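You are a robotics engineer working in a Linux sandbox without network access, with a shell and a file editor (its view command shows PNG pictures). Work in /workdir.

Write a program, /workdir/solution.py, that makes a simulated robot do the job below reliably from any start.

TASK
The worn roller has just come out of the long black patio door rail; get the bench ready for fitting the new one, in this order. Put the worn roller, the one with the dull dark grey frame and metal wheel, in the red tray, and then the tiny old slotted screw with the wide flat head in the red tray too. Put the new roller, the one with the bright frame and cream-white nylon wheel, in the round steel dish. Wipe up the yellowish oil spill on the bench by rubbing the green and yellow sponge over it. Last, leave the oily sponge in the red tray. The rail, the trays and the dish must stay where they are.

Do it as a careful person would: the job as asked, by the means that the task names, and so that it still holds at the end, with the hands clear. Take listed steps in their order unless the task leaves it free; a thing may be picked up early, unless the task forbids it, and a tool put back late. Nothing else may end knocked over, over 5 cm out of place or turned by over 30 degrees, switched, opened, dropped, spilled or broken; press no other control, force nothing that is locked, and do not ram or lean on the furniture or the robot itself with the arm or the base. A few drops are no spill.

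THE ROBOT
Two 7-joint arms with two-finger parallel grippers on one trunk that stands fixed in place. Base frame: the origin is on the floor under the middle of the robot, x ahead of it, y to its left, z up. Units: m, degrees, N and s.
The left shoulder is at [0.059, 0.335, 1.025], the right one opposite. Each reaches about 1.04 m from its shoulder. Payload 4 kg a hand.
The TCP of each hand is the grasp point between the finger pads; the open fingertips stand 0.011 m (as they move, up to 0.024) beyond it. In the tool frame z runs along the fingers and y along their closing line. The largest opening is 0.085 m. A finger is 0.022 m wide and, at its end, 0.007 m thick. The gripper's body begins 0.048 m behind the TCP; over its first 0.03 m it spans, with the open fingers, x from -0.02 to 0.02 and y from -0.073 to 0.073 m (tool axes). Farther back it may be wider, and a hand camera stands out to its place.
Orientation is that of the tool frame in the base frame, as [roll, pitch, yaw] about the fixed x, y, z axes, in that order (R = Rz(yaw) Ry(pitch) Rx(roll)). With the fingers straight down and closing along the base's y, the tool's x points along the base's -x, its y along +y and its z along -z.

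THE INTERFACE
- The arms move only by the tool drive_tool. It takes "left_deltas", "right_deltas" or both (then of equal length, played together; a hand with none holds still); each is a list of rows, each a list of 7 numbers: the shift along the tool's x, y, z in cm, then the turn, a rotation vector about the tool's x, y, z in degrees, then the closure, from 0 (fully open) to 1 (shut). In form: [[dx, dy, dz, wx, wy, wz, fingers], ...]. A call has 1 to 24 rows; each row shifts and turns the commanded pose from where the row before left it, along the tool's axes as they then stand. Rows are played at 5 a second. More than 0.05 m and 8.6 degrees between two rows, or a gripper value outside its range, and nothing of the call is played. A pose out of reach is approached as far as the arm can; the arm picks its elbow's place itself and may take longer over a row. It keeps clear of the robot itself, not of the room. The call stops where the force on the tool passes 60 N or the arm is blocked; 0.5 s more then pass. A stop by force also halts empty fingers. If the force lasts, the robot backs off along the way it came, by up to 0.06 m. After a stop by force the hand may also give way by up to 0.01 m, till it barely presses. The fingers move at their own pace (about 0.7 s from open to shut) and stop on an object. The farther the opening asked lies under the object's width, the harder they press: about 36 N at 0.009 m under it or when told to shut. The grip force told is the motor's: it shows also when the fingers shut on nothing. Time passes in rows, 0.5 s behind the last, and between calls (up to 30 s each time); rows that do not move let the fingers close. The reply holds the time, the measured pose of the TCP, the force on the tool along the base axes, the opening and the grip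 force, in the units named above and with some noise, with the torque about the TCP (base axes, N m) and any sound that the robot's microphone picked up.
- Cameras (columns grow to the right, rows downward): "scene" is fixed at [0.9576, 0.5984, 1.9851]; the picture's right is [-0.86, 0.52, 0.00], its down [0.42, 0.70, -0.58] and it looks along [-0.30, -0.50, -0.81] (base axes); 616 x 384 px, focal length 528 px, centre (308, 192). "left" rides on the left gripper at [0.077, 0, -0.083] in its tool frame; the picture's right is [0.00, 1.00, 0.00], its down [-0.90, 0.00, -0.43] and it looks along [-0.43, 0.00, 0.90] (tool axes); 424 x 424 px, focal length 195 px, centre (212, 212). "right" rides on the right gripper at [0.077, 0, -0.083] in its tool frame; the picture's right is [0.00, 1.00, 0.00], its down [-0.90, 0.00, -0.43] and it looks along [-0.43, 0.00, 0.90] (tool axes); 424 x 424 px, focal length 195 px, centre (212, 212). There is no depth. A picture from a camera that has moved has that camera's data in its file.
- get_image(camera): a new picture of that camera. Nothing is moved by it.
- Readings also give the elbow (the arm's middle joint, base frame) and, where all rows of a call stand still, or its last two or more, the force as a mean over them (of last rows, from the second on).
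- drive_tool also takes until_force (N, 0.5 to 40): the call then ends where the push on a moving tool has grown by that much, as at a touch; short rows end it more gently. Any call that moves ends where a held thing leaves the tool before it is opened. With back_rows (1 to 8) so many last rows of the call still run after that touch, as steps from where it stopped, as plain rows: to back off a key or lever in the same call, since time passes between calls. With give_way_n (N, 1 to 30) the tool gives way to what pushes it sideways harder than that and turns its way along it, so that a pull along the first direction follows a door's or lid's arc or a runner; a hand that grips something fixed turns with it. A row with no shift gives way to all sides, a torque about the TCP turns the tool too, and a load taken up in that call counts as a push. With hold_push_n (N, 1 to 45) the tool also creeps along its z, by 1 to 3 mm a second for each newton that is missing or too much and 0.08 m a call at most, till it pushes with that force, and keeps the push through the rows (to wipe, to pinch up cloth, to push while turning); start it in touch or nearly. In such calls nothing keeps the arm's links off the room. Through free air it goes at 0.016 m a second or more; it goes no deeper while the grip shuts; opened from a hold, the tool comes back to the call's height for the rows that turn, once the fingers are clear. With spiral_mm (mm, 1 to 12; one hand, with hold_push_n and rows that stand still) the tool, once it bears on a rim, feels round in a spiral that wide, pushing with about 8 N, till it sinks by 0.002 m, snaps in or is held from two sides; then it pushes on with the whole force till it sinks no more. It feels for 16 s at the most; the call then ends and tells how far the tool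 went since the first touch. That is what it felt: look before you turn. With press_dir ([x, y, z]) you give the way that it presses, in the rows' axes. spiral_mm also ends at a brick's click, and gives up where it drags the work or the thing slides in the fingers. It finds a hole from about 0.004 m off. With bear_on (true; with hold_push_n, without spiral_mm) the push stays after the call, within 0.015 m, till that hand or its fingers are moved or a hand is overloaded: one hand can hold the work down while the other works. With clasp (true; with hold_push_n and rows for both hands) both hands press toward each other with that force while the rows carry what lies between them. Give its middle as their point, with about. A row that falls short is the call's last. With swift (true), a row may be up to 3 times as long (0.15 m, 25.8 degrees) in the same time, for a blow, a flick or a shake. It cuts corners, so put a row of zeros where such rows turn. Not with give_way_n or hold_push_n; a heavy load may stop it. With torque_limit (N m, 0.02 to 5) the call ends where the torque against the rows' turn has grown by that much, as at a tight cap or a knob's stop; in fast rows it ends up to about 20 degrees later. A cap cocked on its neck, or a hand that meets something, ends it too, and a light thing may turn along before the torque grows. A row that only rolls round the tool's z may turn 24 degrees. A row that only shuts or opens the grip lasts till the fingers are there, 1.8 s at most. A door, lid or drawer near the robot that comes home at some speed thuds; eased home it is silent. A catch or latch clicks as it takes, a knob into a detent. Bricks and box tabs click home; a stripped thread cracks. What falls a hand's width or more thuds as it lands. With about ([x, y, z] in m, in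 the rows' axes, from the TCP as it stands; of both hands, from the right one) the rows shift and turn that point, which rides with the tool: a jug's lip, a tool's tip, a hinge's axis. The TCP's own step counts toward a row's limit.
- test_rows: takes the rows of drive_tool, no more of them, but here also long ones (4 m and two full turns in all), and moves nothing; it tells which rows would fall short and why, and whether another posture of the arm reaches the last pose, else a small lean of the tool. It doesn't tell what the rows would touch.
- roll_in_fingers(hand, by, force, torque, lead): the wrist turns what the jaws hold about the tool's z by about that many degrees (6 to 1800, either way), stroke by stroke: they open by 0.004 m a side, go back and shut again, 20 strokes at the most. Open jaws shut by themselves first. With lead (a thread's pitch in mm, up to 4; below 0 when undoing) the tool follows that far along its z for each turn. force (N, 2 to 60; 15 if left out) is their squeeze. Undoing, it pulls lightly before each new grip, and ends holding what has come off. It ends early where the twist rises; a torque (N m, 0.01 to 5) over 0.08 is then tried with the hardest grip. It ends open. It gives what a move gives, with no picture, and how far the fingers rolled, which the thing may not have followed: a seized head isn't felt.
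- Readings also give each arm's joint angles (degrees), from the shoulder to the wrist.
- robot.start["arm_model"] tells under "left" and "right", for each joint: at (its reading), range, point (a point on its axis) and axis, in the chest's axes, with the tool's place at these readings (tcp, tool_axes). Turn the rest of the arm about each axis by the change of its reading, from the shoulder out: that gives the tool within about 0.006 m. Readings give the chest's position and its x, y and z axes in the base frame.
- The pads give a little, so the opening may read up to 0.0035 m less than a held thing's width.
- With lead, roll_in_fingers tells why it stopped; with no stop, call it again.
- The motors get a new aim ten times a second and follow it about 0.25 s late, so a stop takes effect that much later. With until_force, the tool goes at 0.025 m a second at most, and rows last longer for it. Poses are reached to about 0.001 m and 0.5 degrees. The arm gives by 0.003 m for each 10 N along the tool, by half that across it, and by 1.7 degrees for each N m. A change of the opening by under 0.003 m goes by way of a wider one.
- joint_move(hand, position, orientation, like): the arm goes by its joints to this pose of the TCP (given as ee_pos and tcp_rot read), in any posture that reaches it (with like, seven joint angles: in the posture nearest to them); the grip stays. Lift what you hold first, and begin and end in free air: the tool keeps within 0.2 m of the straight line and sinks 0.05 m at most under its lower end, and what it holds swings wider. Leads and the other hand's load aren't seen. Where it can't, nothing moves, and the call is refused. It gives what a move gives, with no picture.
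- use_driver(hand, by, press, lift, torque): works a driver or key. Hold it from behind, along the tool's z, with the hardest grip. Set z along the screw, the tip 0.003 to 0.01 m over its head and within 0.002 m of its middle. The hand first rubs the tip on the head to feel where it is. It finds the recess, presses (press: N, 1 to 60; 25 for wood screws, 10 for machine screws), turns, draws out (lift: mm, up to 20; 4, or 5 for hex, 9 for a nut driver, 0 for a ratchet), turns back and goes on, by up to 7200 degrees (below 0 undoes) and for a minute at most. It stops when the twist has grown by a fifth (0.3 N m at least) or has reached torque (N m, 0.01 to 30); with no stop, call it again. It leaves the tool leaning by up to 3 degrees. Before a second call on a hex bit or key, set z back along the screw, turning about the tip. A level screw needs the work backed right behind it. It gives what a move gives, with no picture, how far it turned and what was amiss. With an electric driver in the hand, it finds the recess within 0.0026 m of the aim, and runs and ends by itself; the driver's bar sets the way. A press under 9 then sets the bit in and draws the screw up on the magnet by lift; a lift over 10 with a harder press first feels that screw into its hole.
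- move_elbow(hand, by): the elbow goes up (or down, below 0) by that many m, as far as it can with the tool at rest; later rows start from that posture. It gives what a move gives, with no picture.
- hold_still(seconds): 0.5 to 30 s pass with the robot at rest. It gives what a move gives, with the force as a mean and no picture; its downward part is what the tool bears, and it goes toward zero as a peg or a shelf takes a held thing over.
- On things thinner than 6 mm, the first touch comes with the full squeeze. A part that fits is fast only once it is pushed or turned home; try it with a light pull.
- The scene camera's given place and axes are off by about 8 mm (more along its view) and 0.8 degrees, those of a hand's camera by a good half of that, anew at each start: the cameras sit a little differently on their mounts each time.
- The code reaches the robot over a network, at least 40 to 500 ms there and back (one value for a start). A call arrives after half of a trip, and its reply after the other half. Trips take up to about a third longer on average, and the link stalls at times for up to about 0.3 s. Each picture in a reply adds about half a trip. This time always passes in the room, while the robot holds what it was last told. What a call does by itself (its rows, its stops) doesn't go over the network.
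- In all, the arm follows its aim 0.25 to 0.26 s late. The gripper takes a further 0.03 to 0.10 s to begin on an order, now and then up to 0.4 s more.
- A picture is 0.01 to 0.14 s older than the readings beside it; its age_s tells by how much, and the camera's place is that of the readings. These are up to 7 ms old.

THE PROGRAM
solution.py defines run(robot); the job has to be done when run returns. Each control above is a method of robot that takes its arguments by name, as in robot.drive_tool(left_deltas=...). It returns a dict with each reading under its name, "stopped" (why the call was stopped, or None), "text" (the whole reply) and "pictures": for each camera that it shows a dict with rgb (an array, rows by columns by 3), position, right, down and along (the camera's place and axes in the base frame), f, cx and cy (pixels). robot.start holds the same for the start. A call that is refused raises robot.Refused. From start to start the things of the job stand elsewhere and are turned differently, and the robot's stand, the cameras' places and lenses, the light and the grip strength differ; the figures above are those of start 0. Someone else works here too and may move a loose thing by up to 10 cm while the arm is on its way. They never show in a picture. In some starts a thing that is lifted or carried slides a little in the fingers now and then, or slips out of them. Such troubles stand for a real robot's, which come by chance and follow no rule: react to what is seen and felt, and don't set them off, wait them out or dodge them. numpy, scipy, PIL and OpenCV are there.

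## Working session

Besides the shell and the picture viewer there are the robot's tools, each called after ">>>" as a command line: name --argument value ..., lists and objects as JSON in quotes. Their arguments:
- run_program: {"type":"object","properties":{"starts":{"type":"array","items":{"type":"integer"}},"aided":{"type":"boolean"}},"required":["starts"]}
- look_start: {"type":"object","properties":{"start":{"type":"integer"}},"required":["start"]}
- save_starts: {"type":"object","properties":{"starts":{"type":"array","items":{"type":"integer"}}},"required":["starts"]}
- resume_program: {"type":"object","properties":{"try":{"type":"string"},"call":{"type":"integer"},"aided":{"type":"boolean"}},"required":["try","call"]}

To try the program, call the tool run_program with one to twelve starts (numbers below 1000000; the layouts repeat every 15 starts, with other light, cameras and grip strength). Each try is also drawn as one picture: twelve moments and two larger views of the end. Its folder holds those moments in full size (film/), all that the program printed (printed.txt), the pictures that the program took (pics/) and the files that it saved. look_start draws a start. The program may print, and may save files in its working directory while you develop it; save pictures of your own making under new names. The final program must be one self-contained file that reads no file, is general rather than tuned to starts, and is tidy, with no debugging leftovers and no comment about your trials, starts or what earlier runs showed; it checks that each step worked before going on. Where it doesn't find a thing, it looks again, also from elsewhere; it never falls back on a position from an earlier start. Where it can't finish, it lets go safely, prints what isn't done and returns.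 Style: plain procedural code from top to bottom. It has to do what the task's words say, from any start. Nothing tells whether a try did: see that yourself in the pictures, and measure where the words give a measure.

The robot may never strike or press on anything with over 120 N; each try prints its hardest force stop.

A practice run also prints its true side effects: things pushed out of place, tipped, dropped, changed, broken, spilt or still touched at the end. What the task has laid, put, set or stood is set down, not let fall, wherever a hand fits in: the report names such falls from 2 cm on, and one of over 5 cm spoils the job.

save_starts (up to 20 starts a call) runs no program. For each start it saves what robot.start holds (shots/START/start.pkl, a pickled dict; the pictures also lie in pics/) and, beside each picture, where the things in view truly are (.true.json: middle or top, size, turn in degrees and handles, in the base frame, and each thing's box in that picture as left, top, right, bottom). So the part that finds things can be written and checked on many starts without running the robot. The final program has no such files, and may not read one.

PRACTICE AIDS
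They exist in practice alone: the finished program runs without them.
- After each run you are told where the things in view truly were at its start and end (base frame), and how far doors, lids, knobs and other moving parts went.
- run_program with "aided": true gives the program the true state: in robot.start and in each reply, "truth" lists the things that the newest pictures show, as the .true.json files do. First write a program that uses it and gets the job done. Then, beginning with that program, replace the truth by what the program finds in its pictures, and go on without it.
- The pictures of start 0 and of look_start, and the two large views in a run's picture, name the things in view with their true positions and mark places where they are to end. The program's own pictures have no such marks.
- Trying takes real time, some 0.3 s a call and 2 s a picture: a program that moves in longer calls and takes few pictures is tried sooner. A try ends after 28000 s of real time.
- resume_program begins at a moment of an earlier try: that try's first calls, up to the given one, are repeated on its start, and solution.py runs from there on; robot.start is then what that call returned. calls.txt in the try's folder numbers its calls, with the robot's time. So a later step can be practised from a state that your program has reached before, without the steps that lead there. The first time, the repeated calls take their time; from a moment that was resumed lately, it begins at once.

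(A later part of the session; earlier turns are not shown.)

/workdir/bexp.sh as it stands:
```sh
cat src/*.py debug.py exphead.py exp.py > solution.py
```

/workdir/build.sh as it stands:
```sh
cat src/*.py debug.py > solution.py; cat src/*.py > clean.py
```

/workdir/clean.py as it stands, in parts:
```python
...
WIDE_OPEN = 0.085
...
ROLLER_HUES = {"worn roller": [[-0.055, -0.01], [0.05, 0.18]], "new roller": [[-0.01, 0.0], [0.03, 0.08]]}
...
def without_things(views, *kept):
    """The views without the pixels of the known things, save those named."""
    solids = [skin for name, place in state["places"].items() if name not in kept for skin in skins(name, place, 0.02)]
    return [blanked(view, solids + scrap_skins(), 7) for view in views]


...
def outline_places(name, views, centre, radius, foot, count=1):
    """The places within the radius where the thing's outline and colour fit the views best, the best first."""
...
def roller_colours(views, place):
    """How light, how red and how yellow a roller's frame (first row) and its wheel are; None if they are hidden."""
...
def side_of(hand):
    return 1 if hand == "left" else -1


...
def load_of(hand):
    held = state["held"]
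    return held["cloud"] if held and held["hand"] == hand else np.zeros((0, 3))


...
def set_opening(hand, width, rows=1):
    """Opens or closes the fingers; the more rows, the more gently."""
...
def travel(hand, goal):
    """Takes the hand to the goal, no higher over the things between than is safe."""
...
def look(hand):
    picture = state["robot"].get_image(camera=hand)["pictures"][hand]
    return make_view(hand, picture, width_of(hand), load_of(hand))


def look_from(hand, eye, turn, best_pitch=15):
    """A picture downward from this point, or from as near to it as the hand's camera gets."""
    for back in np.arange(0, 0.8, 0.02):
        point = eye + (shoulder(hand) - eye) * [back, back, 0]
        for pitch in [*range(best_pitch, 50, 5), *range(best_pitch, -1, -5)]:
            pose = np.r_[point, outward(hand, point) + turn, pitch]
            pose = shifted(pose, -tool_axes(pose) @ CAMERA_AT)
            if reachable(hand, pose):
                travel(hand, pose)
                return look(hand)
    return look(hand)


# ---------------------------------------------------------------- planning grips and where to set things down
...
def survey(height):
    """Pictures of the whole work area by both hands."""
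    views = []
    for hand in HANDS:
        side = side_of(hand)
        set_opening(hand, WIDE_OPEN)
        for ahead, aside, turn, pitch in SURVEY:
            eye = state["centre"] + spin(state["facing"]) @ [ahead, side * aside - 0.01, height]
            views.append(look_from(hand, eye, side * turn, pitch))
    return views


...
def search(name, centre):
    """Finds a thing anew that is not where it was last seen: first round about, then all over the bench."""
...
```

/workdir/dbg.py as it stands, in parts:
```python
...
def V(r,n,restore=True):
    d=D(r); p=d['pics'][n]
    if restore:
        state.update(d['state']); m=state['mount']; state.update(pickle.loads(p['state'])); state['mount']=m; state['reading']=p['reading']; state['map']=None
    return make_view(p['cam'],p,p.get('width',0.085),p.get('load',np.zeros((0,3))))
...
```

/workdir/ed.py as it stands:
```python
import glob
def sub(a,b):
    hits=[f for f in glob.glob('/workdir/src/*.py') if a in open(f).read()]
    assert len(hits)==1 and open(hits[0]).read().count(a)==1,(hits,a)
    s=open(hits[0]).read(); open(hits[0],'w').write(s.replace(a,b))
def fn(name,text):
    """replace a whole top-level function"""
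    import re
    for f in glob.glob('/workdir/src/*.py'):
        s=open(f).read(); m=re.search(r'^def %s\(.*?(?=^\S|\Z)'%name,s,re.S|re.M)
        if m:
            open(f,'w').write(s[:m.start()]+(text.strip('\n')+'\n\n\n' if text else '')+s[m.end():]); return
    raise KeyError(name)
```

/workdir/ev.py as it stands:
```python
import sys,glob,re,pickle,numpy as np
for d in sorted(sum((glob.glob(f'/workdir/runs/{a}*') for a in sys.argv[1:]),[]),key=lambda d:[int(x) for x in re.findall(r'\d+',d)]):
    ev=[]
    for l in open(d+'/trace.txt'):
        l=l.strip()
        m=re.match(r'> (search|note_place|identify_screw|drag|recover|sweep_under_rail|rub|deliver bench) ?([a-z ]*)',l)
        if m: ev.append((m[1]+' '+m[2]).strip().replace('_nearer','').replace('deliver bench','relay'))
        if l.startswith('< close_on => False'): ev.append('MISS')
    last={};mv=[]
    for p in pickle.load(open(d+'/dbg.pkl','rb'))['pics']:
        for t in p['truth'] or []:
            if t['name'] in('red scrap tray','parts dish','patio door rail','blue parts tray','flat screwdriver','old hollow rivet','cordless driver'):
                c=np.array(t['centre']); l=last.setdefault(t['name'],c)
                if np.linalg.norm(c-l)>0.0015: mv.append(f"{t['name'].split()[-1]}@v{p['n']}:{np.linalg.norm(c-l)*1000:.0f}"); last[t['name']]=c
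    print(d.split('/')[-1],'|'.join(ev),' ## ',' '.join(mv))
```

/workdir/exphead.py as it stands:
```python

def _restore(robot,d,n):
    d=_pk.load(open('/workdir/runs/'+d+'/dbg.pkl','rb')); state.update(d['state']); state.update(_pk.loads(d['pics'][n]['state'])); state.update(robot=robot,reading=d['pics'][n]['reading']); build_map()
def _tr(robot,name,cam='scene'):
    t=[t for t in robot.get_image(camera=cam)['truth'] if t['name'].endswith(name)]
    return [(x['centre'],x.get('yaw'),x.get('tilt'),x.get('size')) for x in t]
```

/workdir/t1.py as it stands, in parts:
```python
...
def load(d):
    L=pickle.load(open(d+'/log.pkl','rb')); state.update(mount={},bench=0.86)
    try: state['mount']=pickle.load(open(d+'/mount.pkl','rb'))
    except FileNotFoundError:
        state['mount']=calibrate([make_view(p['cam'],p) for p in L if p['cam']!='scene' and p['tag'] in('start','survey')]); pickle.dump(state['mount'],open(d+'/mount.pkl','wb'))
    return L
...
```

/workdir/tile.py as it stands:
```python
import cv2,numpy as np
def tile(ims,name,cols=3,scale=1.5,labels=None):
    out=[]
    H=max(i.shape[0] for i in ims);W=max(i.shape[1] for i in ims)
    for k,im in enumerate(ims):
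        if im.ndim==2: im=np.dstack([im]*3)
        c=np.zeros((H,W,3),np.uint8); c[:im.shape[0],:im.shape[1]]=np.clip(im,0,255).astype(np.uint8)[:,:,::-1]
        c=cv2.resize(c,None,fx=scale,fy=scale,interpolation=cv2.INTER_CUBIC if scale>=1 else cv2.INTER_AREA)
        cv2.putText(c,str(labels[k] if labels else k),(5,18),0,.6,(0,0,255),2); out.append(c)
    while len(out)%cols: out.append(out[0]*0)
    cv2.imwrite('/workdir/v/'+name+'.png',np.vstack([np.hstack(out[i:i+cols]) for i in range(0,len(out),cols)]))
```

>>> run_program --starts '[314,346,307,312,310,313]' --aided true

```text
start 314: the program ran to its end; ended at 391 s after 177 calls; force stops 0; side effects: none; picture: runs/043_start314/film.png
truly, at the start (base frame, m): worn door roller middle [0.568, 0.133, 0.918], turned -70.0 degrees; red scrap tray middle [0.78, 0.22, 0.875], turned -90.0 degrees; old slotted screw middle [0.517, 0.036, 0.868], turned 93.0 degrees; new nylon roller middle [0.993, -0.087, 0.867], turned 128.0 degrees; parts dish middle [0.576, -0.211, 0.882], turned -73.0 degrees; sponge middle [0.82, 0.07, 0.876]; worn wheel at the rail's vice end middle [0.552, 0.149, 0.918], turned to 0.0 degrees (shut 0.0, open 360.0); deck board offcut middle [0.588, 0.284, 0.872], turned -90.0 degrees; driver chuck middle [0.553, -0.379, 0.885], turned to -0.0 degrees (shut 0.0, open 360.0); torque collar middle [0.551, -0.406, 0.885], turned to 80.0 degrees (shut 0.0, open 240.0); direction switch middle [0.519, -0.456, 0.885], slid to 0.014 (shut 0.0, open 0.014); driver trigger middle [0.589, -0.444, 0.885], slid to -0.0 (shut 0.0, open 0.008); cordless driver middle [0.599, -0.47, 0.885], turned 86.0 degrees; patio door rail middle [0.579, 0.52, 0.898], turned -90.0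 degrees
truly, at the end (base frame, m): worn door roller middle [0.768, 0.196, 0.871], turned -1.0 degrees; red scrap tray middle [0.78, 0.22, 0.875], turned -90.0 degrees; old slotted screw middle [0.816, 0.202, 0.872], turned 93.0 degrees; new nylon roller middle [0.578, -0.217, 0.871], turned -165.0 degrees; parts dish middle [0.576, -0.211, 0.882], turned -73.0 degrees; sponge middle [0.783, 0.245, 0.88]; direction switch middle [0.519, -0.456, 0.885], slid to 0.014 (shut 0.0, open 0.014); torque collar middle [0.551, -0.406, 0.885], turned to 80.0 degrees (shut 0.0, open 240.0); patio door rail middle [0.579, 0.52, 0.898], turned -90.0 degrees; driver chuck middle [0.553, -0.379, 0.885], turned to -0.0 degrees (shut 0.0, open 360.0); cordless driver middle [0.599, -0.47, 0.885], turned 86.0 degrees; driver trigger middle [0.589, -0.444, 0.885], slid to -0.0 (shut 0.0, open 0.008); deck board offcut middle [0.588, 0.284, 0.872], turned -90.0 degrees; orange-latched battery middle [0.683, -0.476, 0.885], turned 86.0 degrees; orange front battery latch middle [0.693, -0.448, 0.885], turned to -0.0 degrees (shut 0.0, open 7.0)
truly, parts that move: worn wheel at the rail's vice end turns from 0 (shut) to 360 (open) degrees: 0 at the start, 0 to 3.2 on the way, 3.2 at the end; driver chuck turns from 0 (shut) to 360 (open) degrees: -0 at the start, -0 to -0 on the way, -0 at the end; torque collar turns from 0 (shut) to 240 (open) degrees: 80 at the start, 80 to 80 on the way, 80 at the end; direction switch slides from 0 (shut) to 14 (open) mm: 14 at the start, 14 to 14 on the way, 14 at the end; driver trigger slides from 0 (shut) to 8 (open) mm: -0 at the start, -0 to -0 on the way, -0 at the end; orange front battery latch turns from 0 (shut) to 7 (open) degrees: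 -0 at the start, -0 to -0 on the way, -0 at the end; nylon roller wheel turns from 0 (shut) to 360 (open) degrees: -0 at the start, -2.9 to -0 on the way, -0.6 at the end; pliers handle turns from 0 (shut) to 26 (open) degrees: 11 at the start, 11 to 11 on the way, 11 at the end
The job is done.
peak MB 363

start 346: the program ran to its end; ended at 368 s after 105 calls; force stops 0; side effects: sponge was laid on the spill, not wiped over it; picture: runs/043_start346/film.png
truly, at the start (base frame, m): worn door roller middle [0.307, 0.495, 0.918], turned -25.0 degrees; red scrap tray middle [0.396, 0.707, 0.875], turned -45.0 degrees; old slotted screw middle [0.319, 0.665, 0.868], turned -155.0 degrees; new nylon roller middle [0.768, 0.679, 0.867], turned -18.0 degrees; parts dish middle [0.532, 0.271, 0.882], turned -179.0 degrees; sponge middle [0.53, 0.63, 0.876]; worn wheel at the rail's vice end middle [0.285, 0.496, 0.918], turned to 0.0 degrees (shut 0.0, open 360.0); driver chuck middle [0.659, 0.124, 0.885], turned to -0.0 degrees (shut 0.0, open 360.0); old hollow rivet middle [0.459, 0.7, 0.866], turned -45.0 degrees; torque collar middle [0.677, 0.103, 0.885], turned to 80.0 degrees (shut 0.0, open 240.0); deck board offcut middle [0.215, 0.617, 0.872], turned -45.0 degrees; direction switch middle [0.69, 0.045, 0.885], slid to 0.014 (shut 0.0, open 0.014); driver trigger middle [0.73, 0.103, 0.885], slid to -0.0 (shut 0.0, open 0.008); blue parts tray middle [0.622, 0.7, 0.868], turned 45.0 degrees; cordless driver middle [0.755, 0.092, 0.885], turned 131.0 degrees
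truly, at the end (base frame, m): worn door roller middle [0.307, 0.495, 0.918], turned -25.0 degrees; red scrap tray middle [0.396, 0.707, 0.875], turned -45.0 degrees; old slotted screw middle [0.319, 0.665, 0.868], turned -155.0 degrees; new nylon roller middle [0.768, 0.679, 0.867], turned -18.0 degrees; parts dish middle [0.532, 0.271, 0.882], turned -179.0 degrees; sponge middle [0.53, 0.63, 0.876]; worn wheel at the rail's vice end middle [0.285, 0.496, 0.918], turned to 0.0 degrees (shut 0.0, open 360.0); deck board offcut middle [0.215, 0.617, 0.872], turned -45.0 degrees; old hollow rivet middle [0.459, 0.7, 0.866], turned -45.0 degrees
truly, parts that move: worn wheel at the rail's vice end turns from 0 (shut) to 360 (open) degrees: 0 at the start, 0 to 0 on the way, 0 at the end; driver chuck turns from 0 (shut) to 360 (open) degrees: -0 at the start, -0 to -0 on the way, -0 at the end; torque collar turns from 0 (shut) to 240 (open) degrees: 80 at the start, 80 to 80 on the way, 80 at the end; direction switch slides from 0 (shut) to 14 (open) mm: 14 at the start, 14 to 14 on the way, 14 at the end; driver trigger slides from 0 (shut) to 8 (open) mm: -0 at the start, -0 to -0 on the way, -0 at the end; orange front battery latch turns from 0 (shut) to 7 (open) degrees: -0 at the start, -0 to -0 on the way, -0 at the end; pliers handle turns from 0 (shut) to 26 (open) degrees: 11 at the start, 11 to 11 on the way, 11 at the end; nylon roller wheel turns from 0 (shut) to 360 (open) degrees: -0 at the start, -0 to -0 on the way, -0 at the end
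Stopped: not found: new roller, worn roller. Not done: worn roller into the red tray; screw into the red tray; new roller into the dish; wiping up the oil; sponge into the red tray; the last check.
peak MB 494

start 307: the program ran to its end; ended at 383 s after 169 calls; force stops 0; side effects: none; picture: runs/043_start307/film.png
truly, at the start (base frame, m): worn door roller middle [0.518, 0.083, 0.918], turned -70.0 degrees; red scrap tray middle [0.73, 0.17, 0.875], turned -90.0 degrees; new nylon roller middle [0.82, -0.082, 0.867], turned 26.0 degrees; parts dish middle [0.572, -0.268, 0.882], turned -66.0 degrees; sponge middle [0.909, 0.195, 0.876]; worn wheel at the rail's vice end middle [0.502, 0.099, 0.918], turned to 0.0 degrees (shut 0.0, open 360.0); deck board offcut middle [0.538, 0.234, 0.872], turned -90.0 degrees; patio door rail middle [0.529, 0.47, 0.898], turned -90.0 degrees
truly, at the end (base frame, m): worn door roller middle [0.733, 0.128, 0.871], turned -45.0 degrees; red scrap tray middle [0.73, 0.17, 0.875], turned -90.0 degrees; old slotted screw middle [0.765, 0.151, 0.872], turned -14.0 degrees; new nylon roller middle [0.579, -0.262, 0.871], turned -1.0 degrees; parts dish middle [0.572, -0.268, 0.882], turned -66.0 degrees; sponge middle [0.726, 0.194, 0.88]; direction switch middle [0.469, -0.506, 0.885], slid to 0.014 (shut 0.0, open 0.014); torque collar middle [0.501, -0.456, 0.885], turned to 80.0 degrees (shut 0.0, open 240.0); driver chuck middle [0.503, -0.429, 0.885], turned to -0.0 degrees (shut 0.0, open 360.0); patio door rail middle [0.529, 0.47, 0.898], turned -90.0 degrees; cordless driver middle [0.549, -0.52, 0.885], turned 86.0 degrees; driver trigger middle [0.539, -0.494, 0.885], slid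 to -0.0 (shut 0.0, open 0.008); nylon roller wheel middle [0.558, -0.271, 0.871], turned to 3.8 degrees (shut 0.0, open 360.0); deck board offcut middle [0.538, 0.234, 0.872], turned -90.0 degrees
truly, parts that move: worn wheel at the rail's vice end turns from 0 (shut) to 360 (open) degrees: 0 at the start, 0 to 1.1 on the way, 1.1 at the end; direction switch slides from 0 (shut) to 14 (open) mm: 14 at the start, 14 to 14 on the way, 14 at the end; driver chuck turns from 0 (shut) to 360 (open) degrees: -0 at the start, -0 to -0 on the way, -0 at the end; torque collar turns from 0 (shut) to 240 (open) degrees: 80 at the start, 80 to 80 on the way, 80 at the end; driver trigger slides from 0 (shut) to 8 (open) mm: -0 at the start, -0 to -0 on the way, -0 at the end; orange front battery latch turns from 0 (shut) to 7 (open) degrees: -0 at the start, -0 to -0 on the way, -0 at the end; nylon roller wheel turns from 0 (shut) to 360 (open) degrees: -0 at the start, -0 to 3.8 on the way, 3.8 at the end; pliers handle turns from 0 (shut) to 26 (open) degrees: 11 at the start, 11 to 11 on the way, 11 at the end
The job is done.
peak MB 363

start 312: the program ran to its end; ended at 321 s after 107 calls; force stops 0; side effects: sponge was laid on the spill, not wiped over it; picture: runs/043_start312/film.png
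truly, at the start (base frame, m): worn door roller middle [0.568, 0.133, 0.918], turned -70.0 degrees; red scrap tray middle [0.78, 0.22, 0.875], turned -90.0 degrees; new nylon roller middle [0.804, -0.078, 0.867], turned 127.0 degrees; parts dish middle [0.612, -0.236, 0.882], turned 175.0 degrees; sponge middle [0.82, 0.07, 0.876]; worn wheel at the rail's vice end middle [0.552, 0.149, 0.918], turned to 0.0 degrees (shut 0.0, open 360.0); deck board offcut middle [0.588, 0.284, 0.872], turned -90.0 degrees; patio door rail middle [0.579, 0.52, 0.898], turned -90.0 degrees; driver chuck middle [0.553, -0.378, 0.885], turned to -0.0 degrees (shut 0.0, open 360.0)
truly, at the end (base frame, m): worn door roller middle [0.568, 0.133, 0.918], turned -70.0 degrees; red scrap tray middle [0.78, 0.22, 0.875], turned -90.0 degrees; new nylon roller middle [0.804, -0.078, 0.867], turned 127.0 degrees; parts dish middle [0.612, -0.236, 0.882], turned 175.0 degrees; sponge middle [0.82, 0.07, 0.876]; direction switch middle [0.519, -0.456, 0.885], slid to 0.014 (shut 0.0, open 0.014); torque collar middle [0.552, -0.406, 0.885], turned to 80.0 degrees (shut 0.0, open 240.0); driver chuck middle [0.553, -0.378, 0.885], turned to -0.0 degrees (shut 0.0, open 360.0); patio door rail middle [0.579, 0.52, 0.898], turned -90.0 degrees; cordless driver middle [0.599, -0.47, 0.885], turned 86.0 degrees; driver trigger middle [0.589, -0.444, 0.885], slid to -0.0 (shut 0.0, open 0.008); deck board offcut middle [0.588, 0.284, 0.872], turned -90.0 degrees; worn wheel at the rail's vice end middle [0.552, 0.149, 0.918], turned to 0.0 degrees (shut 0.0, open 360.0)
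truly, parts that move: worn wheel at the rail's vice end turns from 0 (shut) to 360 (open) degrees: 0 at the start, 0 to 0 on the way, 0 at the end; driver chuck turns from 0 (shut) to 360 (open) degrees: -0 at the start, -0 to -0 on the way, -0 at the end; direction switch slides from 0 (shut) to 14 (open) mm: 14 at the start, 14 to 14 on the way, 14 at the end; torque collar turns from 0 (shut) to 240 (open) degrees: 80 at the start, 80 to 80 on the way, 80 at the end; driver trigger slides from 0 (shut) to 8 (open) mm: -0 at the start, -0 to -0 on the way, -0 at the end; orange front battery latch turns from 0 (shut) to 7 (open) degrees: -0 at the start, -0 to -0 on the way, -0 at the end; nylon roller wheel turns from 0 (shut) to 360 (open) degrees: -0 at the start, -0 to -0 on the way, -0 at the end; pliers handle turns from 0 (shut) to 26 (open) degrees: 11 at the start, 11 to 11 on the way, 11 at the end
Stopped: not found: worn roller. Not done: worn roller into the red tray; screw into the red tray; new roller into the dish; wiping up the oil; sponge into the red tray; the last check.
peak MB 493

start 310: the program ran to its end; ended at 333 s after 107 calls; force stops 0; side effects: sponge was laid on the spill, not wiped over it; picture: runs/043_start310/film.png
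truly, at the start (base frame, m): worn door roller middle [0.568, 0.083, 0.918], turned -70.0 degrees; red scrap tray middle [0.78, 0.17, 0.875], turned -90.0 degrees; old slotted screw middle [0.586, -0.149, 0.868], turned -101.0 degrees; new nylon roller middle [0.822, -0.104, 0.867], turned -160.0 degrees; parts dish middle [0.584, -0.263, 0.882], turned -164.0 degrees; sponge middle [0.932, -0.079, 0.876]; worn wheel at the rail's vice end middle [0.552, 0.099, 0.918], turned to 0.0 degrees (shut 0.0, open 360.0); deck board offcut middle [0.588, 0.234, 0.872], turned -90.0 degrees; patio door rail middle [0.579, 0.47, 0.898], turned -90.0 degrees
truly, at the end (base frame, m): worn door roller middle [0.568, 0.083, 0.918], turned -70.0 degrees; red scrap tray middle [0.78, 0.17, 0.875], turned -90.0 degrees; old slotted screw middle [0.586, -0.149, 0.868], turned -101.0 degrees; new nylon roller middle [0.822, -0.104, 0.867], turned -160.0 degrees; parts dish middle [0.584, -0.263, 0.882], turned -164.0 degrees; sponge middle [0.932, -0.079, 0.876]; direction switch middle [0.519, -0.506, 0.885], slid to 0.014 (shut 0.0, open 0.014); torque collar middle [0.551, -0.456, 0.885], turned to 80.0 degrees (shut 0.0, open 240.0); driver chuck middle [0.553, -0.429, 0.885], turned to -0.0 degrees (shut 0.0, open 360.0); patio door rail middle [0.579, 0.47, 0.898], turned -90.0 degrees; cordless driver middle [0.599, -0.52, 0.885], turned 86.0 degrees; driver trigger middle [0.589, -0.494, 0.885], slid to -0.0 (shut 0.0, open 0.008); deck board offcut middle [0.588, 0.234, 0.872], turned -90.0 degrees; orange front battery latch middle [0.693, -0.498, 0.885], turned to -0.0 degrees (shut 0.0, open 7.0); orange-latched battery middle [0.683, -0.526, 0.885], turned 86.0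 degrees
truly, parts that move: worn wheel at the rail's vice end turns from 0 (shut) to 360 (open) degrees: 0 at the start, 0 to 0 on the way, 0 at the end; direction switch slides from 0 (shut) to 14 (open) mm: 14 at the start, 14 to 14 on the way, 14 at the end; driver chuck turns from 0 (shut) to 360 (open) degrees: -0 at the start, -0 to -0 on the way, -0 at the end; torque collar turns from 0 (shut) to 240 (open) degrees: 80 at the start, 80 to 80 on the way, 80 at the end; driver trigger slides from 0 (shut) to 8 (open) mm: -0 at the start, -0 to -0 on the way, -0 at the end; orange front battery latch turns from 0 (shut) to 7 (open) degrees: -0 at the start, -0 to -0 on the way, -0 at the end; nylon roller wheel turns from 0 (shut) to 360 (open) degrees: -0 at the start, -0 to -0 on the way, -0 at the end; pliers handle turns from 0 (shut) to 26 (open) degrees: 11 at the start, 11 to 11 on the way, 11 at the end
Stopped: not found: worn roller. Not done: worn roller into the red tray; screw into the red tray; new roller into the dish; wiping up the oil; sponge into the red tray; the last check.
peak MB 493

start 313: the program ran to its end; ended at 557 s after 240 calls; force stops 0; side effects: none; picture: runs/043_start313/film.png
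truly, at the start (base frame, m): worn door roller middle [0.468, 0.083, 0.918], turned -70.0 degrees; red scrap tray middle [0.68, 0.17, 0.875], turned -90.0 degrees; new nylon roller middle [0.766, -0.104, 0.867], turned 102.0 degrees; parts dish middle [0.482, -0.257, 0.882], turned -159.0 degrees; sponge middle [0.83, 0.163, 0.876]; worn wheel at the rail's vice end middle [0.452, 0.099, 0.918], turned to 0.0 degrees (shut 0.0, open 360.0); deck board offcut middle [0.488, 0.234, 0.872], turned -90.0 degrees; patio door rail middle [0.479, 0.47, 0.898], turned -90.0 degrees; driver chuck middle [0.453, -0.428, 0.885], turned to -0.0 degrees (shut 0.0, open 360.0)
truly, at the end (base frame, m): worn door roller middle [0.68, 0.129, 0.871], turned -46.0 degrees; red scrap tray middle [0.68, 0.17, 0.875], turned -90.0 degrees; old slotted screw middle [0.718, 0.15, 0.868], turned -67.0 degrees; new nylon roller middle [0.475, -0.252, 0.871], turned 105.0 degrees; parts dish middle [0.482, -0.257, 0.882], turned -159.0 degrees; sponge middle [0.677, 0.196, 0.88]; patio door rail middle [0.479, 0.47, 0.898], turned -90.0 degrees; direction switch middle [0.419, -0.506, 0.885], slid to 0.014 (shut 0.0, open 0.014); torque collar middle [0.452, -0.456, 0.885], turned to 80.0 degrees (shut 0.0, open 240.0); driver chuck middle [0.453, -0.428, 0.885], turned to -0.0 degrees (shut 0.0, open 360.0); cordless driver middle [0.499, -0.52, 0.885], turned 86.0 degrees; driver trigger middle [0.489, -0.494, 0.885], slid to -0.0 (shut 0.0, open 0.008); orange front battery latch middle [0.593, -0.498, 0.885], turned to -0.0 degrees (shut 0.0, open 7.0); orange-latched battery middle [0.583, -0.526, 0.885], turned 86.0 degrees; nylon roller wheel middle [0.49, -0.27, 0.871], turned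 to -2.2 degrees (shut 0.0, open 360.0); deck board offcut middle [0.488, 0.234, 0.872], turned -90.0 degrees
truly, parts that move: worn wheel at the rail's vice end turns from 0 (shut) to 360 (open) degrees: 0 at the start, 0 to 3 on the way, 3 at the end; driver chuck turns from 0 (shut) to 360 (open) degrees: -0 at the start, -0 to -0 on the way, -0 at the end; torque collar turns from 0 (shut) to 240 (open) degrees: 80 at the start, 80 to 80 on the way, 80 at the end; direction switch slides from 0 (shut) to 14 (open) mm: 14 at the start, 14 to 14 on the way, 14 at the end; driver trigger slides from 0 (shut) to 8 (open) mm: -0 at the start, -0 to -0 on the way, -0 at the end; orange front battery latch turns from 0 (shut) to 7 (open) degrees: -0 at the start, -0 to -0 on the way, -0 at the end; nylon roller wheel turns from 0 (shut) to 360 (open) degrees: -0 at the start, -2.6 to -0 on the way, -2.2 at the end; pliers handle turns from 0 (shut) to 26 (open) degrees: 11 at the start, 11 to 11 on the way, 11 at the end
The job is done.
peak MB 363
```

```bash
cd /workdir; for s in 346 312 310; do echo == $s; sed -n '/> look_closer/,/< look_closer/p' runs/043_start$s/trace.txt | grep -v -e ' drive' | sed 's/  */ /g' | cut -c1-170 | head -$([ $s = 346 ] && echo 12 || echo 8); done
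```

```text
== 346
> look_closer new roller [v1,v2,v3,v4,v5]
 < spot new roller [v1,v2,v3,v4,v5] [0.5106 0.5234 0.8597] 0.45 0.07 => {at=[0.7674 0.6795 0.8597] side=1 score=0.2826 yaw=-18.44} (4.0s)
 < travel left [ 0.7778 0.6688 0.9354 9.0869 20. ] => True (23.9s)
 #30 pic v11 left
 < travel left [ 0.7653 0.6944 0.9354 42.7938 20. ] => True (6.4s)
 #32 pic v12 left
 < spot new roller [v11,v12] [0.7674 0.6795 0.8597] 0.05 0 => None 
< look_closer => None (39.3s)
> look_closer worn roller [v1,v2,v3,v4,v5]
 < spot worn roller [v1,v2,v3,v4,v5] [0.5106 0.5234 0.8597] 0.45 0.07 => {at=[0.3067 0.4951 0.9117] side=1 score=0.3518 yaw=-24.33} (4.0s)
 < travel left [ 0.3245 0.4874 0.9916 12.296 15. ] => True (16.6s)
 #34 pic v13 left
== 312
> look_closer worn roller [v1,v2,v3,v4,v5]
 < spot worn roller [v1,v2,v3,v4,v5] [0.7194 0.0048 0.8597] 0.45 0.07 => {at=[0.5679 0.1323 0.9117] side=1 score=0.3104 yaw=-71.56} (3.9s)
 < travel left [ 0.5705 0.1117 0.9916 -40.012 15. ] => True (21.5s)
 #31 pic v11 left
 < travel left [ 0.584 0.1455 0.9916 -3.4589 15. ] => True (3.5s)
 #33 pic v12 left
 < spot worn roller [v11,v12] [0.5679 0.1323 0.9117] 0.05 0 => None 
< look_closer => None (33.0s)
== 310
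> look_closer worn roller [v1,v2,v3,v4,v5]
 < spot worn roller [v1,v2,v3,v4,v5] [ 0.7304 -0.0565 0.8595] 0.45 0.07 => {at=[0.5681 0.0829 0.9115] side=1 score=0.3354 yaw=-70.59} (4.1s)
 < travel left [ 0.5689 0.062 0.9914 -44.5184 15. ] => True (24.0s)
 #31 pic v11 left
 < travel left [ 0.5852 0.0948 0.9914 -8.1784 15. ] => True (5.9s)
 #33 pic v12 left
 < spot worn roller [v11,v12] [0.5681 0.0829 0.9115] 0.05 0 => None 
< look_closer => None (38.1s)
```

```bash
cd /workdir; cat > t32.py <<'E'
from dbg import *
ims=[]
for r,name,ns,at in ((346,'new roller',(11,12),[0.7674,0.6795,0.8597]),(312,'worn roller',(11,12),[0.5679,0.1323,0.9117])):
    vs=[V(r,n) for n in ns]
    print(outline_places(name,vs,np.array(at),0.02,at[2]))
    for v in vs:
        im=v['picture']['rgb'].copy(); im[cv2.morphologyEx(v['free'],cv2.MORPH_GRADIENT,np.ones((2,2)))>0]=(0,255,0); ims.append(im)
tile(ims,'o1',4,0.8,[1,2,3,4])
E
python t32.py
```

```text
[{'at': array([0.7782, 0.6939, 0.8597]), 'side': 1, 'score': np.float64(0.11286441663458804), 'yaw': np.float64(93.68085620233865)}]
[{'at': array([0.5785, 0.1302, 0.9117]), 'side': 1, 'score': np.float64(0.11828685433134827), 'yaw': np.float64(86.45049436637953)}]
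```

View /workdir/v/o1.png

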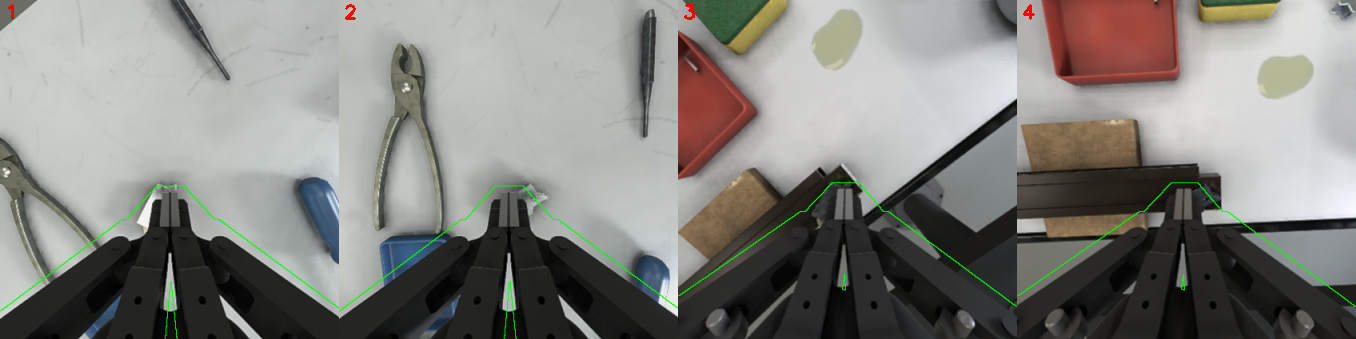

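```bash
cd /workdir; python - <<'E'
from ed import *
sub('''                travel(hand, pose)
                return look(hand)
''','''                travel(hand, pose)
                if not len(load_of(hand)):
                    set_opening(hand, WIDE_OPEN)
                return look(hand)
''')
sub('''        side = side_of(hand)
        set_opening(hand, WIDE_OPEN)
''','''        side = side_of(hand)
''')
E
sh build.sh; sh bexp.sh
```

```text
(no output)
```

>>> run_program --starts '[346,312,310]' --aided true

```text
start 346: the program ran to its end; ended at 406 s after 149 calls; force stops 0; side effects: none; picture: runs/044_start346/film.png
truly, at the start (base frame, m): worn door roller middle [0.307, 0.495, 0.918], turned -25.0 degrees; red scrap tray middle [0.396, 0.707, 0.875], turned -45.0 degrees; old slotted screw middle [0.319, 0.665, 0.868], turned -155.0 degrees; new nylon roller middle [0.768, 0.679, 0.867], turned -18.0 degrees; parts dish middle [0.532, 0.271, 0.882], turned -179.0 degrees; sponge middle [0.53, 0.63, 0.876]; worn wheel at the rail's vice end middle [0.285, 0.496, 0.918], turned to 0.0 degrees (shut 0.0, open 360.0); driver chuck middle [0.659, 0.124, 0.885], turned to -0.0 degrees (shut 0.0, open 360.0); old hollow rivet middle [0.459, 0.7, 0.866], turned -45.0 degrees; torque collar middle [0.677, 0.103, 0.885], turned to 80.0 degrees (shut 0.0, open 240.0); deck board offcut middle [0.215, 0.617, 0.872], turned -45.0 degrees; direction switch middle [0.69, 0.045, 0.885], slid to 0.014 (shut 0.0, open 0.014); driver trigger middle [0.73, 0.103, 0.885], slid to -0.0 (shut 0.0, open 0.008); blue parts tray middle [0.622, 0.7, 0.868], turned 45.0 degrees; cordless driver middle [0.755, 0.092, 0.885], turned 131.0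 degrees
truly, at the end (base frame, m): worn door roller middle [0.419, 0.685, 0.871], turned 16.0 degrees; red scrap tray middle [0.396, 0.707, 0.875], turned -45.0 degrees; old slotted screw middle [0.439, 0.72, 0.872], turned -148.0 degrees; new nylon roller middle [0.543, 0.279, 0.871], turned -1.0 degrees; parts dish middle [0.532, 0.271, 0.882], turned -179.0 degrees; sponge middle [0.378, 0.729, 0.88]; deck board offcut middle [0.215, 0.617, 0.872], turned -45.0 degrees; worn wheel at the rail's vice end middle [0.401, 0.67, 0.871], turned to 1.7 degrees (shut 0.0, open 360.0); nylon roller wheel middle [0.522, 0.269, 0.871], turned to 2.8 degrees (shut 0.0, open 360.0); old hollow rivet middle [0.459, 0.701, 0.866], turned -45.0 degrees; new hollow rivet middle [0.592, 0.689, 0.866], turned -127.0 degrees
truly, parts that move: worn wheel at the rail's vice end turns from 0 (shut) to 360 (open) degrees: 0 at the start, 0 to 1.7 on the way, 1.7 at the end; driver chuck turns from 0 (shut) to 360 (open) degrees: -0 at the start, -0 to -0 on the way, -0 at the end; torque collar turns from 0 (shut) to 240 (open) degrees: 80 at the start, 80 to 80 on the way, 80 at the end; direction switch slides from 0 (shut) to 14 (open) mm: 14 at the start, 14 to 14 on the way, 14 at the end; driver trigger slides from 0 (shut) to 8 (open) mm: -0 at the start, -0 to -0 on the way, -0 at the end; orange front battery latch turns from 0 (shut) to 7 (open) degrees: -0 at the start, -0 to -0 on the way, -0 at the end; pliers handle turns from 0 (shut) to 26 (open) degrees: 11 at the start, 11 to 11 on the way, 11 at the end; nylon roller wheel turns from 0 (shut) to 360 (open) degrees: -0 at the start, -0 to 2.8 on the way, 2.8 at the end
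The job is done.
peak MB 363

start 312: the program ran to its end; ended at 369 s after 166 calls; force stops 0; side effects: none; picture: runs/044_start312/film.png
truly, at the start (base frame, m): worn door roller middle [0.568, 0.133, 0.918], turned -70.0 degrees; red scrap tray middle [0.78, 0.22, 0.875], turned -90.0 degrees; new nylon roller middle [0.804, -0.078, 0.867], turned 127.0 degrees; parts dish middle [0.612, -0.236, 0.882], turned 175.0 degrees; sponge middle [0.82, 0.07, 0.876]; worn wheel at the rail's vice end middle [0.552, 0.149, 0.918], turned to 0.0 degrees (shut 0.0, open 360.0); deck board offcut middle [0.588, 0.284, 0.872], turned -90.0 degrees; patio door rail middle [0.579, 0.52, 0.898], turned -90.0 degrees; driver chuck middle [0.553, -0.378, 0.885], turned to -0.0 degrees (shut 0.0, open 360.0)
truly, at the end (base frame, m): worn door roller middle [0.765, 0.196, 0.871], turned -1.0 degrees; red scrap tray middle [0.78, 0.22, 0.875], turned -90.0 degrees; old slotted screw middle [0.815, 0.2, 0.872], turned -47.0 degrees; new nylon roller middle [0.604, -0.236, 0.871], turned 120.0 degrees; parts dish middle [0.612, -0.236, 0.882], turned 175.0 degrees; sponge middle [0.779, 0.244, 0.88]; direction switch middle [0.519, -0.456, 0.885], slid to 0.014 (shut 0.0, open 0.014); torque collar middle [0.552, -0.406, 0.885], turned to 80.0 degrees (shut 0.0, open 240.0); patio door rail middle [0.579, 0.52, 0.898], turned -90.0 degrees; driver chuck middle [0.553, -0.378, 0.885], turned to -0.0 degrees (shut 0.0, open 360.0); cordless driver middle [0.599, -0.47, 0.885], turned 86.0 degrees; driver trigger middle [0.589, -0.444, 0.885], slid to -0.0 (shut 0.0, open 0.008); deck board offcut middle [0.588, 0.284, 0.872], turned -90.0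 degrees; nylon roller wheel middle [0.622, -0.249, 0.871], turned to -0.6 degrees (shut 0.0, open 360.0)
truly, parts that move: worn wheel at the rail's vice end turns from 0 (shut) to 360 (open) degrees: 0 at the start, 0 to 4.2 on the way, 4.2 at the end; driver chuck turns from 0 (shut) to 360 (open) degrees: -0 at the start, -0 to -0 on the way, -0 at the end; direction switch slides from 0 (shut) to 14 (open) mm: 14 at the start, 14 to 14 on the way, 14 at the end; torque collar turns from 0 (shut) to 240 (open) degrees: 80 at the start, 80 to 80 on the way, 80 at the end; driver trigger slides from 0 (shut) to 8 (open) mm: -0 at the start, -0 to -0 on the way, -0 at the end; orange front battery latch turns from 0 (shut) to 7 (open) degrees: -0 at the start, -0 to -0 on the way, -0 at the end; nylon roller wheel turns from 0 (shut) to 360 (open) degrees: -0 at the start, -1.8 to -0 on the way, -0.6 at the end; pliers handle turns from 0 (shut) to 26 (open) degrees: 11 at the start, 11 to 11 on the way, 11 at the end
The job is done.
peak MB 351

start 310: the program ran to its end; ended at 370 s after 158 calls; force stops 0; side effects: none; picture: runs/044_start310/film.png
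truly, at the start (base frame, m): worn door roller middle [0.568, 0.083, 0.918], turned -70.0 degrees; red scrap tray middle [0.78, 0.17, 0.875], turned -90.0 degrees; old slotted screw middle [0.586, -0.149, 0.868], turned -101.0 degrees; new nylon roller middle [0.822, -0.104, 0.867], turned -160.0 degrees; parts dish middle [0.584, -0.263, 0.882], turned -164.0 degrees; sponge middle [0.932, -0.079, 0.876]; worn wheel at the rail's vice end middle [0.552, 0.099, 0.918], turned to 0.0 degrees (shut 0.0, open 360.0); deck board offcut middle [0.588, 0.234, 0.872], turned -90.0 degrees; patio door rail middle [0.579, 0.47, 0.898], turned -90.0 degrees
truly, at the end (base frame, m): worn door roller middle [0.782, 0.135, 0.871], turned -31.0 degrees; red scrap tray middle [0.78, 0.171, 0.875], turned -90.0 degrees; old slotted screw middle [0.817, 0.155, 0.872], turned -41.0 degrees; new nylon roller middle [0.581, -0.27, 0.871], turned -165.0 degrees; parts dish middle [0.584, -0.263, 0.882], turned -164.0 degrees; sponge middle [0.782, 0.201, 0.88]; direction switch middle [0.519, -0.506, 0.885], slid to 0.014 (shut 0.0, open 0.014); torque collar middle [0.551, -0.456, 0.885], turned to 80.0 degrees (shut 0.0, open 240.0); driver chuck middle [0.553, -0.429, 0.885], turned to -0.0 degrees (shut 0.0, open 360.0); patio door rail middle [0.579, 0.47, 0.898], turned -90.0 degrees; cordless driver middle [0.599, -0.52, 0.885], turned 86.0 degrees; driver trigger middle [0.589, -0.494, 0.885], slid to -0.0 (shut 0.0, open 0.008); nylon roller wheel middle [0.599, -0.256, 0.871], turned to -3.0 degrees (shut 0.0, open 360.0); deck board offcut middle [0.588, 0.234, 0.872], turned -90.0 degrees; orange front battery latch middle [0.693, -0.498, 0.885], turned to -0.0 degrees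 (shut 0.0, open 7.0); orange-latched battery middle [0.683, -0.526, 0.885], turned 86.0 degrees
truly, parts that move: worn wheel at the rail's vice end turns from 0 (shut) to 360 (open) degrees: 0 at the start, 0 to 2.7 on the way, 2.7 at the end; direction switch slides from 0 (shut) to 14 (open) mm: 14 at the start, 14 to 14 on the way, 14 at the end; driver chuck turns from 0 (shut) to 360 (open) degrees: -0 at the start, -0 to -0 on the way, -0 at the end; torque collar turns from 0 (shut) to 240 (open) degrees: 80 at the start, 80 to 80 on the way, 80 at the end; driver trigger slides from 0 (shut) to 8 (open) mm: -0 at the start, -0 to -0 on the way, -0 at the end; orange front battery latch turns from 0 (shut) to 7 (open) degrees: -0 at the start, -0 to -0 on the way, -0 at the end; nylon roller wheel turns from 0 (shut) to 360 (open) degrees: -0 at the start, -3.2 to -0 on the way, -3 at the end; pliers handle turns from 0 (shut) to 26 (open) degrees: 11 at the start, 11 to 11 on the way, 11 at the end
The job is done.
peak MB 363
```

```bash
cd /workdir; mkdir -p bak/runs; mv runs/042_start314 bak/runs/; cp -r src bak/src_044; sh build.sh; for p in 036 037 039 042; do python ev.py $p 2>&1 | cut -c1-200; done | sed 's/identify_screw|//; s/_start/ /' | grep -v -E '^[0-9]+ [0-9]+ rub (left|right) +## *$'; mv bak/runs/042_start314 runs/; cat > t33.py <<'E'
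import glob,re,collections,numpy as np
np.set_printoptions(precision=3,suppress=True)
S=collections.defaultdict(list)
for f in sorted(glob.glob('runs/0[34]*_start*/trace.txt')):
    for l in open(f):
        m=re.search(r'< spot ([a-z ]+) \[([v\d,]+)\] \[(.*?)\] ([\d.]+) => {.*score=([\d.]+)',l)
        if m and m[4] in('0.45','0.015','0.035','0.012') or (m and m[1]=='screw'): S[m[1],m[4]].append(float(m[5]))
        m=re.search(r'places {red tray=.*?score=([\d.]+).*?dish=.*?score=([\d.]+)',l)
        if m: S['red tray','first'].append(float(m[1])); S['dish','first'].append(float(m[2]))
for k in sorted(S):
    a=np.array(S[k]); print(k,len(a),(a==0).sum(),np.percentile(a[a>0],[0,2,10,50]) if (a>0).any() else '')
E
python t33.py
```

```text
036 70006 rub  ##  
036 81247 drag|rub  ##  
036 92318 rub  ##  
036 103389 rub  ##  
036 114460 rub  ##  
036 125531 rub  ##  
036 136602 drag|rub  ##  
036 147673 identify_screw|sweep_under_rail|search screw|rub  ##  
036 158744 drag|relay|drag|rub  ##  
036 169815 rub  ##  
036 180886 rub  ##  
036 191957 rub  ##  
037 201 sweep_under_rail|search screw|rub left  ##  
037 202 drag sponge left|rub left  ##  
037 205 rub right|search sponge  ##  
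037 207 drag sponge left|rub left  ##  
037 208 identify_screw|sweep_under_rail|search screw|note_place dish|search new roller|rub left  ##  screwdriver@v27:3
037 209 drag new roller right|drag sponge left|rub left  ##  
037 214 relay|rub right  ##  
037 223 identify_screw|sweep_under_rail|search screw|rub left  ##  
037 224 drag new roller right|drag sponge left|rub left  ##  
039 328504 relay|rub right|note_place red tray  ##  
039 350977 drag sponge left|rub left  ##  
039 542399   ##  
039 544821 sweep_under_rail|search screw|rub left  ##  screwdriver@v19:2
039 551101 rub left|search sponge  ##  
039 652442 rub left|note_place red tray  ##  
039 761113 identify_screw|sweep_under_rail|search screw|rub left  ##  screwdriver@v27:2
042 308 note_place dish|rub left  ##  
042 329 drag new roller right|drag sponge left|rub left|search new roller  ##  
042 542399 drag new roller right|drag sponge left|rub left  ##  tray@v20:2 rivet@v20:2
('blue tray', '0.45') 144 0 [0.445 0.454 0.487 0.551]
('dish', '0.012') 67 0 [0.241 0.274 0.333 0.452]
('dish', 'first') 174 0 [0.368 0.382 0.406 0.49 ]
('new roller', '0.012') 43 0 [0.385 0.39  0.402 0.46 ]
('new roller', '0.015') 148 0 [0.359 0.374 0.403 0.526]
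('new roller', '0.035') 69 0 [0.305 0.367 0.397 0.454]
('new roller', '0.45') 136 0 [0.288 0.293 0.315 0.379]
('red tray', '0.012') 201 0 [0.331 0.374 0.427 0.53 ]
('red tray', 'first') 174 0 [0.46  0.471 0.498 0.562]
('screw', '0.008') 65 1 [0.276 0.285 0.317 0.471]
('screw', '0.015') 132 2 [0.266 0.292 0.33  0.487]
('screw', '0.035') 67 3 [0.271 0.273 0.289 0.614]
('screw', '0.06') 67 10 [0.289 0.299 0.448 0.569]
('screw', '0.12') 59 8 [0.268 0.284 0.31  0.37 ]
('screw', '0.19') 18 9 [0.266 0.269 0.278 0.304]
('screwdriver', '0.015') 26 0 [0.648 0.655 0.673 0.71 ]
('screwdriver', '0.035') 13 0 [0.675 0.677 0.686 0.717]
('screwdriver', '0.45') 144 0 [0.57  0.598 0.624 0.69 ]
('sponge', '0.012') 43 0 [0.383 0.392 0.416 0.462]
('sponge', '0.015') 148 0 [0.361 0.369 0.385 0.452]
('sponge', '0.035') 67 0 [0.312 0.352 0.384 0.426]
('sponge', '0.45') 144 0 [0.375 0.381 0.408 0.475]
('worn roller', '0.012') 43 0 [0.302 0.316 0.323 0.431]
('worn roller', '0.015') 136 0 [0.347 0.359 0.378 0.457]
('worn roller', '0.035') 67 0 [0.419 0.437 0.458 0.487]
('worn roller', '0.45') 115 0 [0.271 0.277 0.304 0.339]
```

```bash
cd /workdir; for r in 037_start205:sponge 042_start329:new; do grep -B4 -A10 "> search ${r#*:}" runs/${r%:*}/trace.txt | grep -v -e ' drive' -e '< travel' | sed 's/  */ /g' | cut -c1-170; echo; done; python dbg.py 042_start329 $(grep -B12 '> search new' runs/042_start329/trace.txt | grep -o 'pic v[0-9]*' | tail -1 | tr -dc 0-9); cp v/o1.png v/o2.png;  python dbg.py 037_start205 $(grep -B12 '> search sponge' runs/037_start205/trace.txt | grep -o 'pic v[0-9]*' | tail -1 | tr -dc 0-9); python -c "
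import cv2,numpy as np; cv2.imwrite('v/o1.png',np.hstack([cv2.imread('v/o1.png'),cv2.imread('v/o2.png')]))"
```

```text
< spot worn roller [v34] [0.7674 0.1472 0.8636] 0.012 => {at=[0.7656 0.1402 0.8636] side=1 score=0.3598 yaw=-1.888} 
 < specks [v34] [0.8151 0.1518 0.8636] 0.06 0.8696 => [[0.005318,[0.8521 0.1738 0.8696]],[0.005116,[0.8541 0.1278 0.8696]],[0.0005753,[0.8501 0.1528 0.8696]],[0.000304,[0
< spot screw [v34] [0.8151 0.1518 0.8636] 0.06 => {at=[0.8151 0.1518 0.8636] side=1 score=0.6214 yaw=154.2} 
< spot sponge [v34] [0.7805 0.2007 0.8636] 0.012 => None 
> search sponge [0.7805 0.2007 0.8636]
 #148 pic v35 left
 #150 pic v36 left
 < spot sponge [v35,v36] [0.7805 0.2007 0.8636] 0.19 => {at=[0.7786 0.1994 0.8636] side=1 score=0.369 yaw=16.41} 
< search => {at=[0.7786 0.1994 0.8636] side=1 score=0.369 yaw=16.41} (11.8s)

< spot screwdriver [v37] [ 0.8507 -0.1943 0.8597] 0.12 => None 
< spot new roller [v37] [ 0.574 -0.2164 0.8637] 0.008 => None 
< spot new roller [v37] [ 0.574 -0.2164 0.8637] 0.12 => None 
< spot new roller [v37] [ 0.574 -0.2164 0.8637] 0.012 => None 
> search new roller [ 0.574 -0.2164 0.8637]
 #161 pic v38 right
 #163 pic v39 right
 < spot new roller [v38,v39] [ 0.574 -0.2164 0.8637] 0.19 => {at=[ 0.5743 -0.2166 0.8637] side=1 score=0.4497 yaw=165.8} 
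< search => {at=[ 0.5743 -0.2166 0.8637] side=1 score=0.4497 yaw=165.8} (15.4s)
```

View /workdir/v/o1.png

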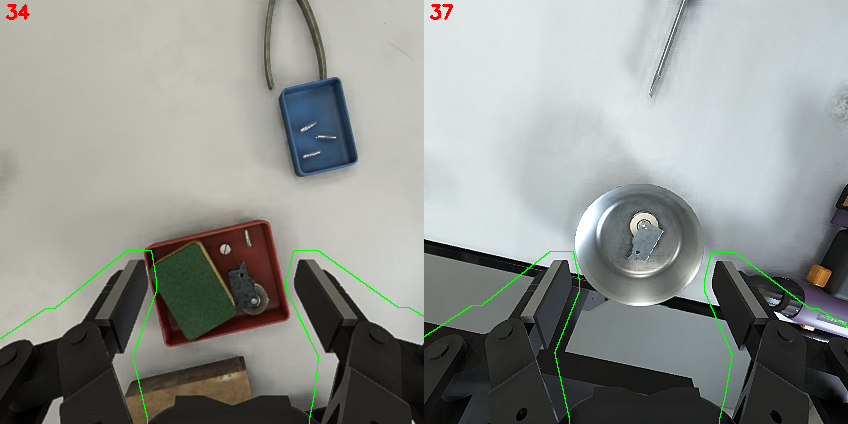

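```bash
cd /workdir; cat > t34.py <<'E'
from dbg import *
r='042_start329'
for n in (37,38,39):
    v=V(r,n); name='new roller'; vv=without_things([v],name,'rail','red tray','dish'); p=outline_places(name,vv,np.array([0.574,-0.2164,0.8637]),0.012,0.8597)[0]; c=roller_colours(vv,p); print(n,round(p['score'],3),c.round(3).ravel(),8*max(c[1,2]-.11,0)-c[:,0].mean()-.47)
R=[x for x in pickle.load(open('rollcol.pkl','rb')) if x[4] is not None]
for kind in ('pool','survey','bench','red tray','dish'):
  for name in ROLLER_HUES:
    C=np.array([x[4] for x in R if x[1]==name and x[2]==kind])
    if len(C): print(kind,name,np.percentile(8*np.maximum(C[:,1,2]-.11,0)-C[:,:,0].mean(1)-.47,[0,1,50,99,100]).round(2),'hue',np.percentile(abs(C[:,:,1:]-ROLLER_HUES[name]).max((1,2)),[50,99,100]).round(3))
E
python t34.py
```

```text
37 0.287 [-0.528 -0.069 -0.044 -0.02   0.034  0.089] -0.19622567
38 0.395 [-0.024 -0.002  0.016  0.097  0.     0.087] -0.5062705
39 0.347 [-0.382 -0.038 -0.017  0.067  0.036  0.077] -0.31210244
pool worn roller [0.35 0.37 0.83 1.08 1.09] hue [0.017 0.037 0.045]
pool new roller [-0.54 -0.54 -0.39 -0.27 -0.27] hue [0.019 0.08  0.08 ]
survey worn roller [-0.09  0.06  0.73  1.38  1.41] hue [0.024 0.157 0.174]
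survey new roller [-0.65 -0.61 -0.39 -0.21 -0.11] hue [0.03  0.081 0.106]
bench worn roller [0.5  0.74 0.98 1.27 1.28] hue [0.016 0.033 0.036]
bench new roller [-0.68 -0.64 -0.51 -0.11 -0.07] hue [0.028 0.08  0.08 ]
red tray worn roller [-0.28  0.14  0.82  1.18  1.37] hue [0.026 0.077 0.14 ]
dish new roller [-0.62 -0.57 -0.25  0.08  0.15] hue [0.032 0.065 0.08 ]
```

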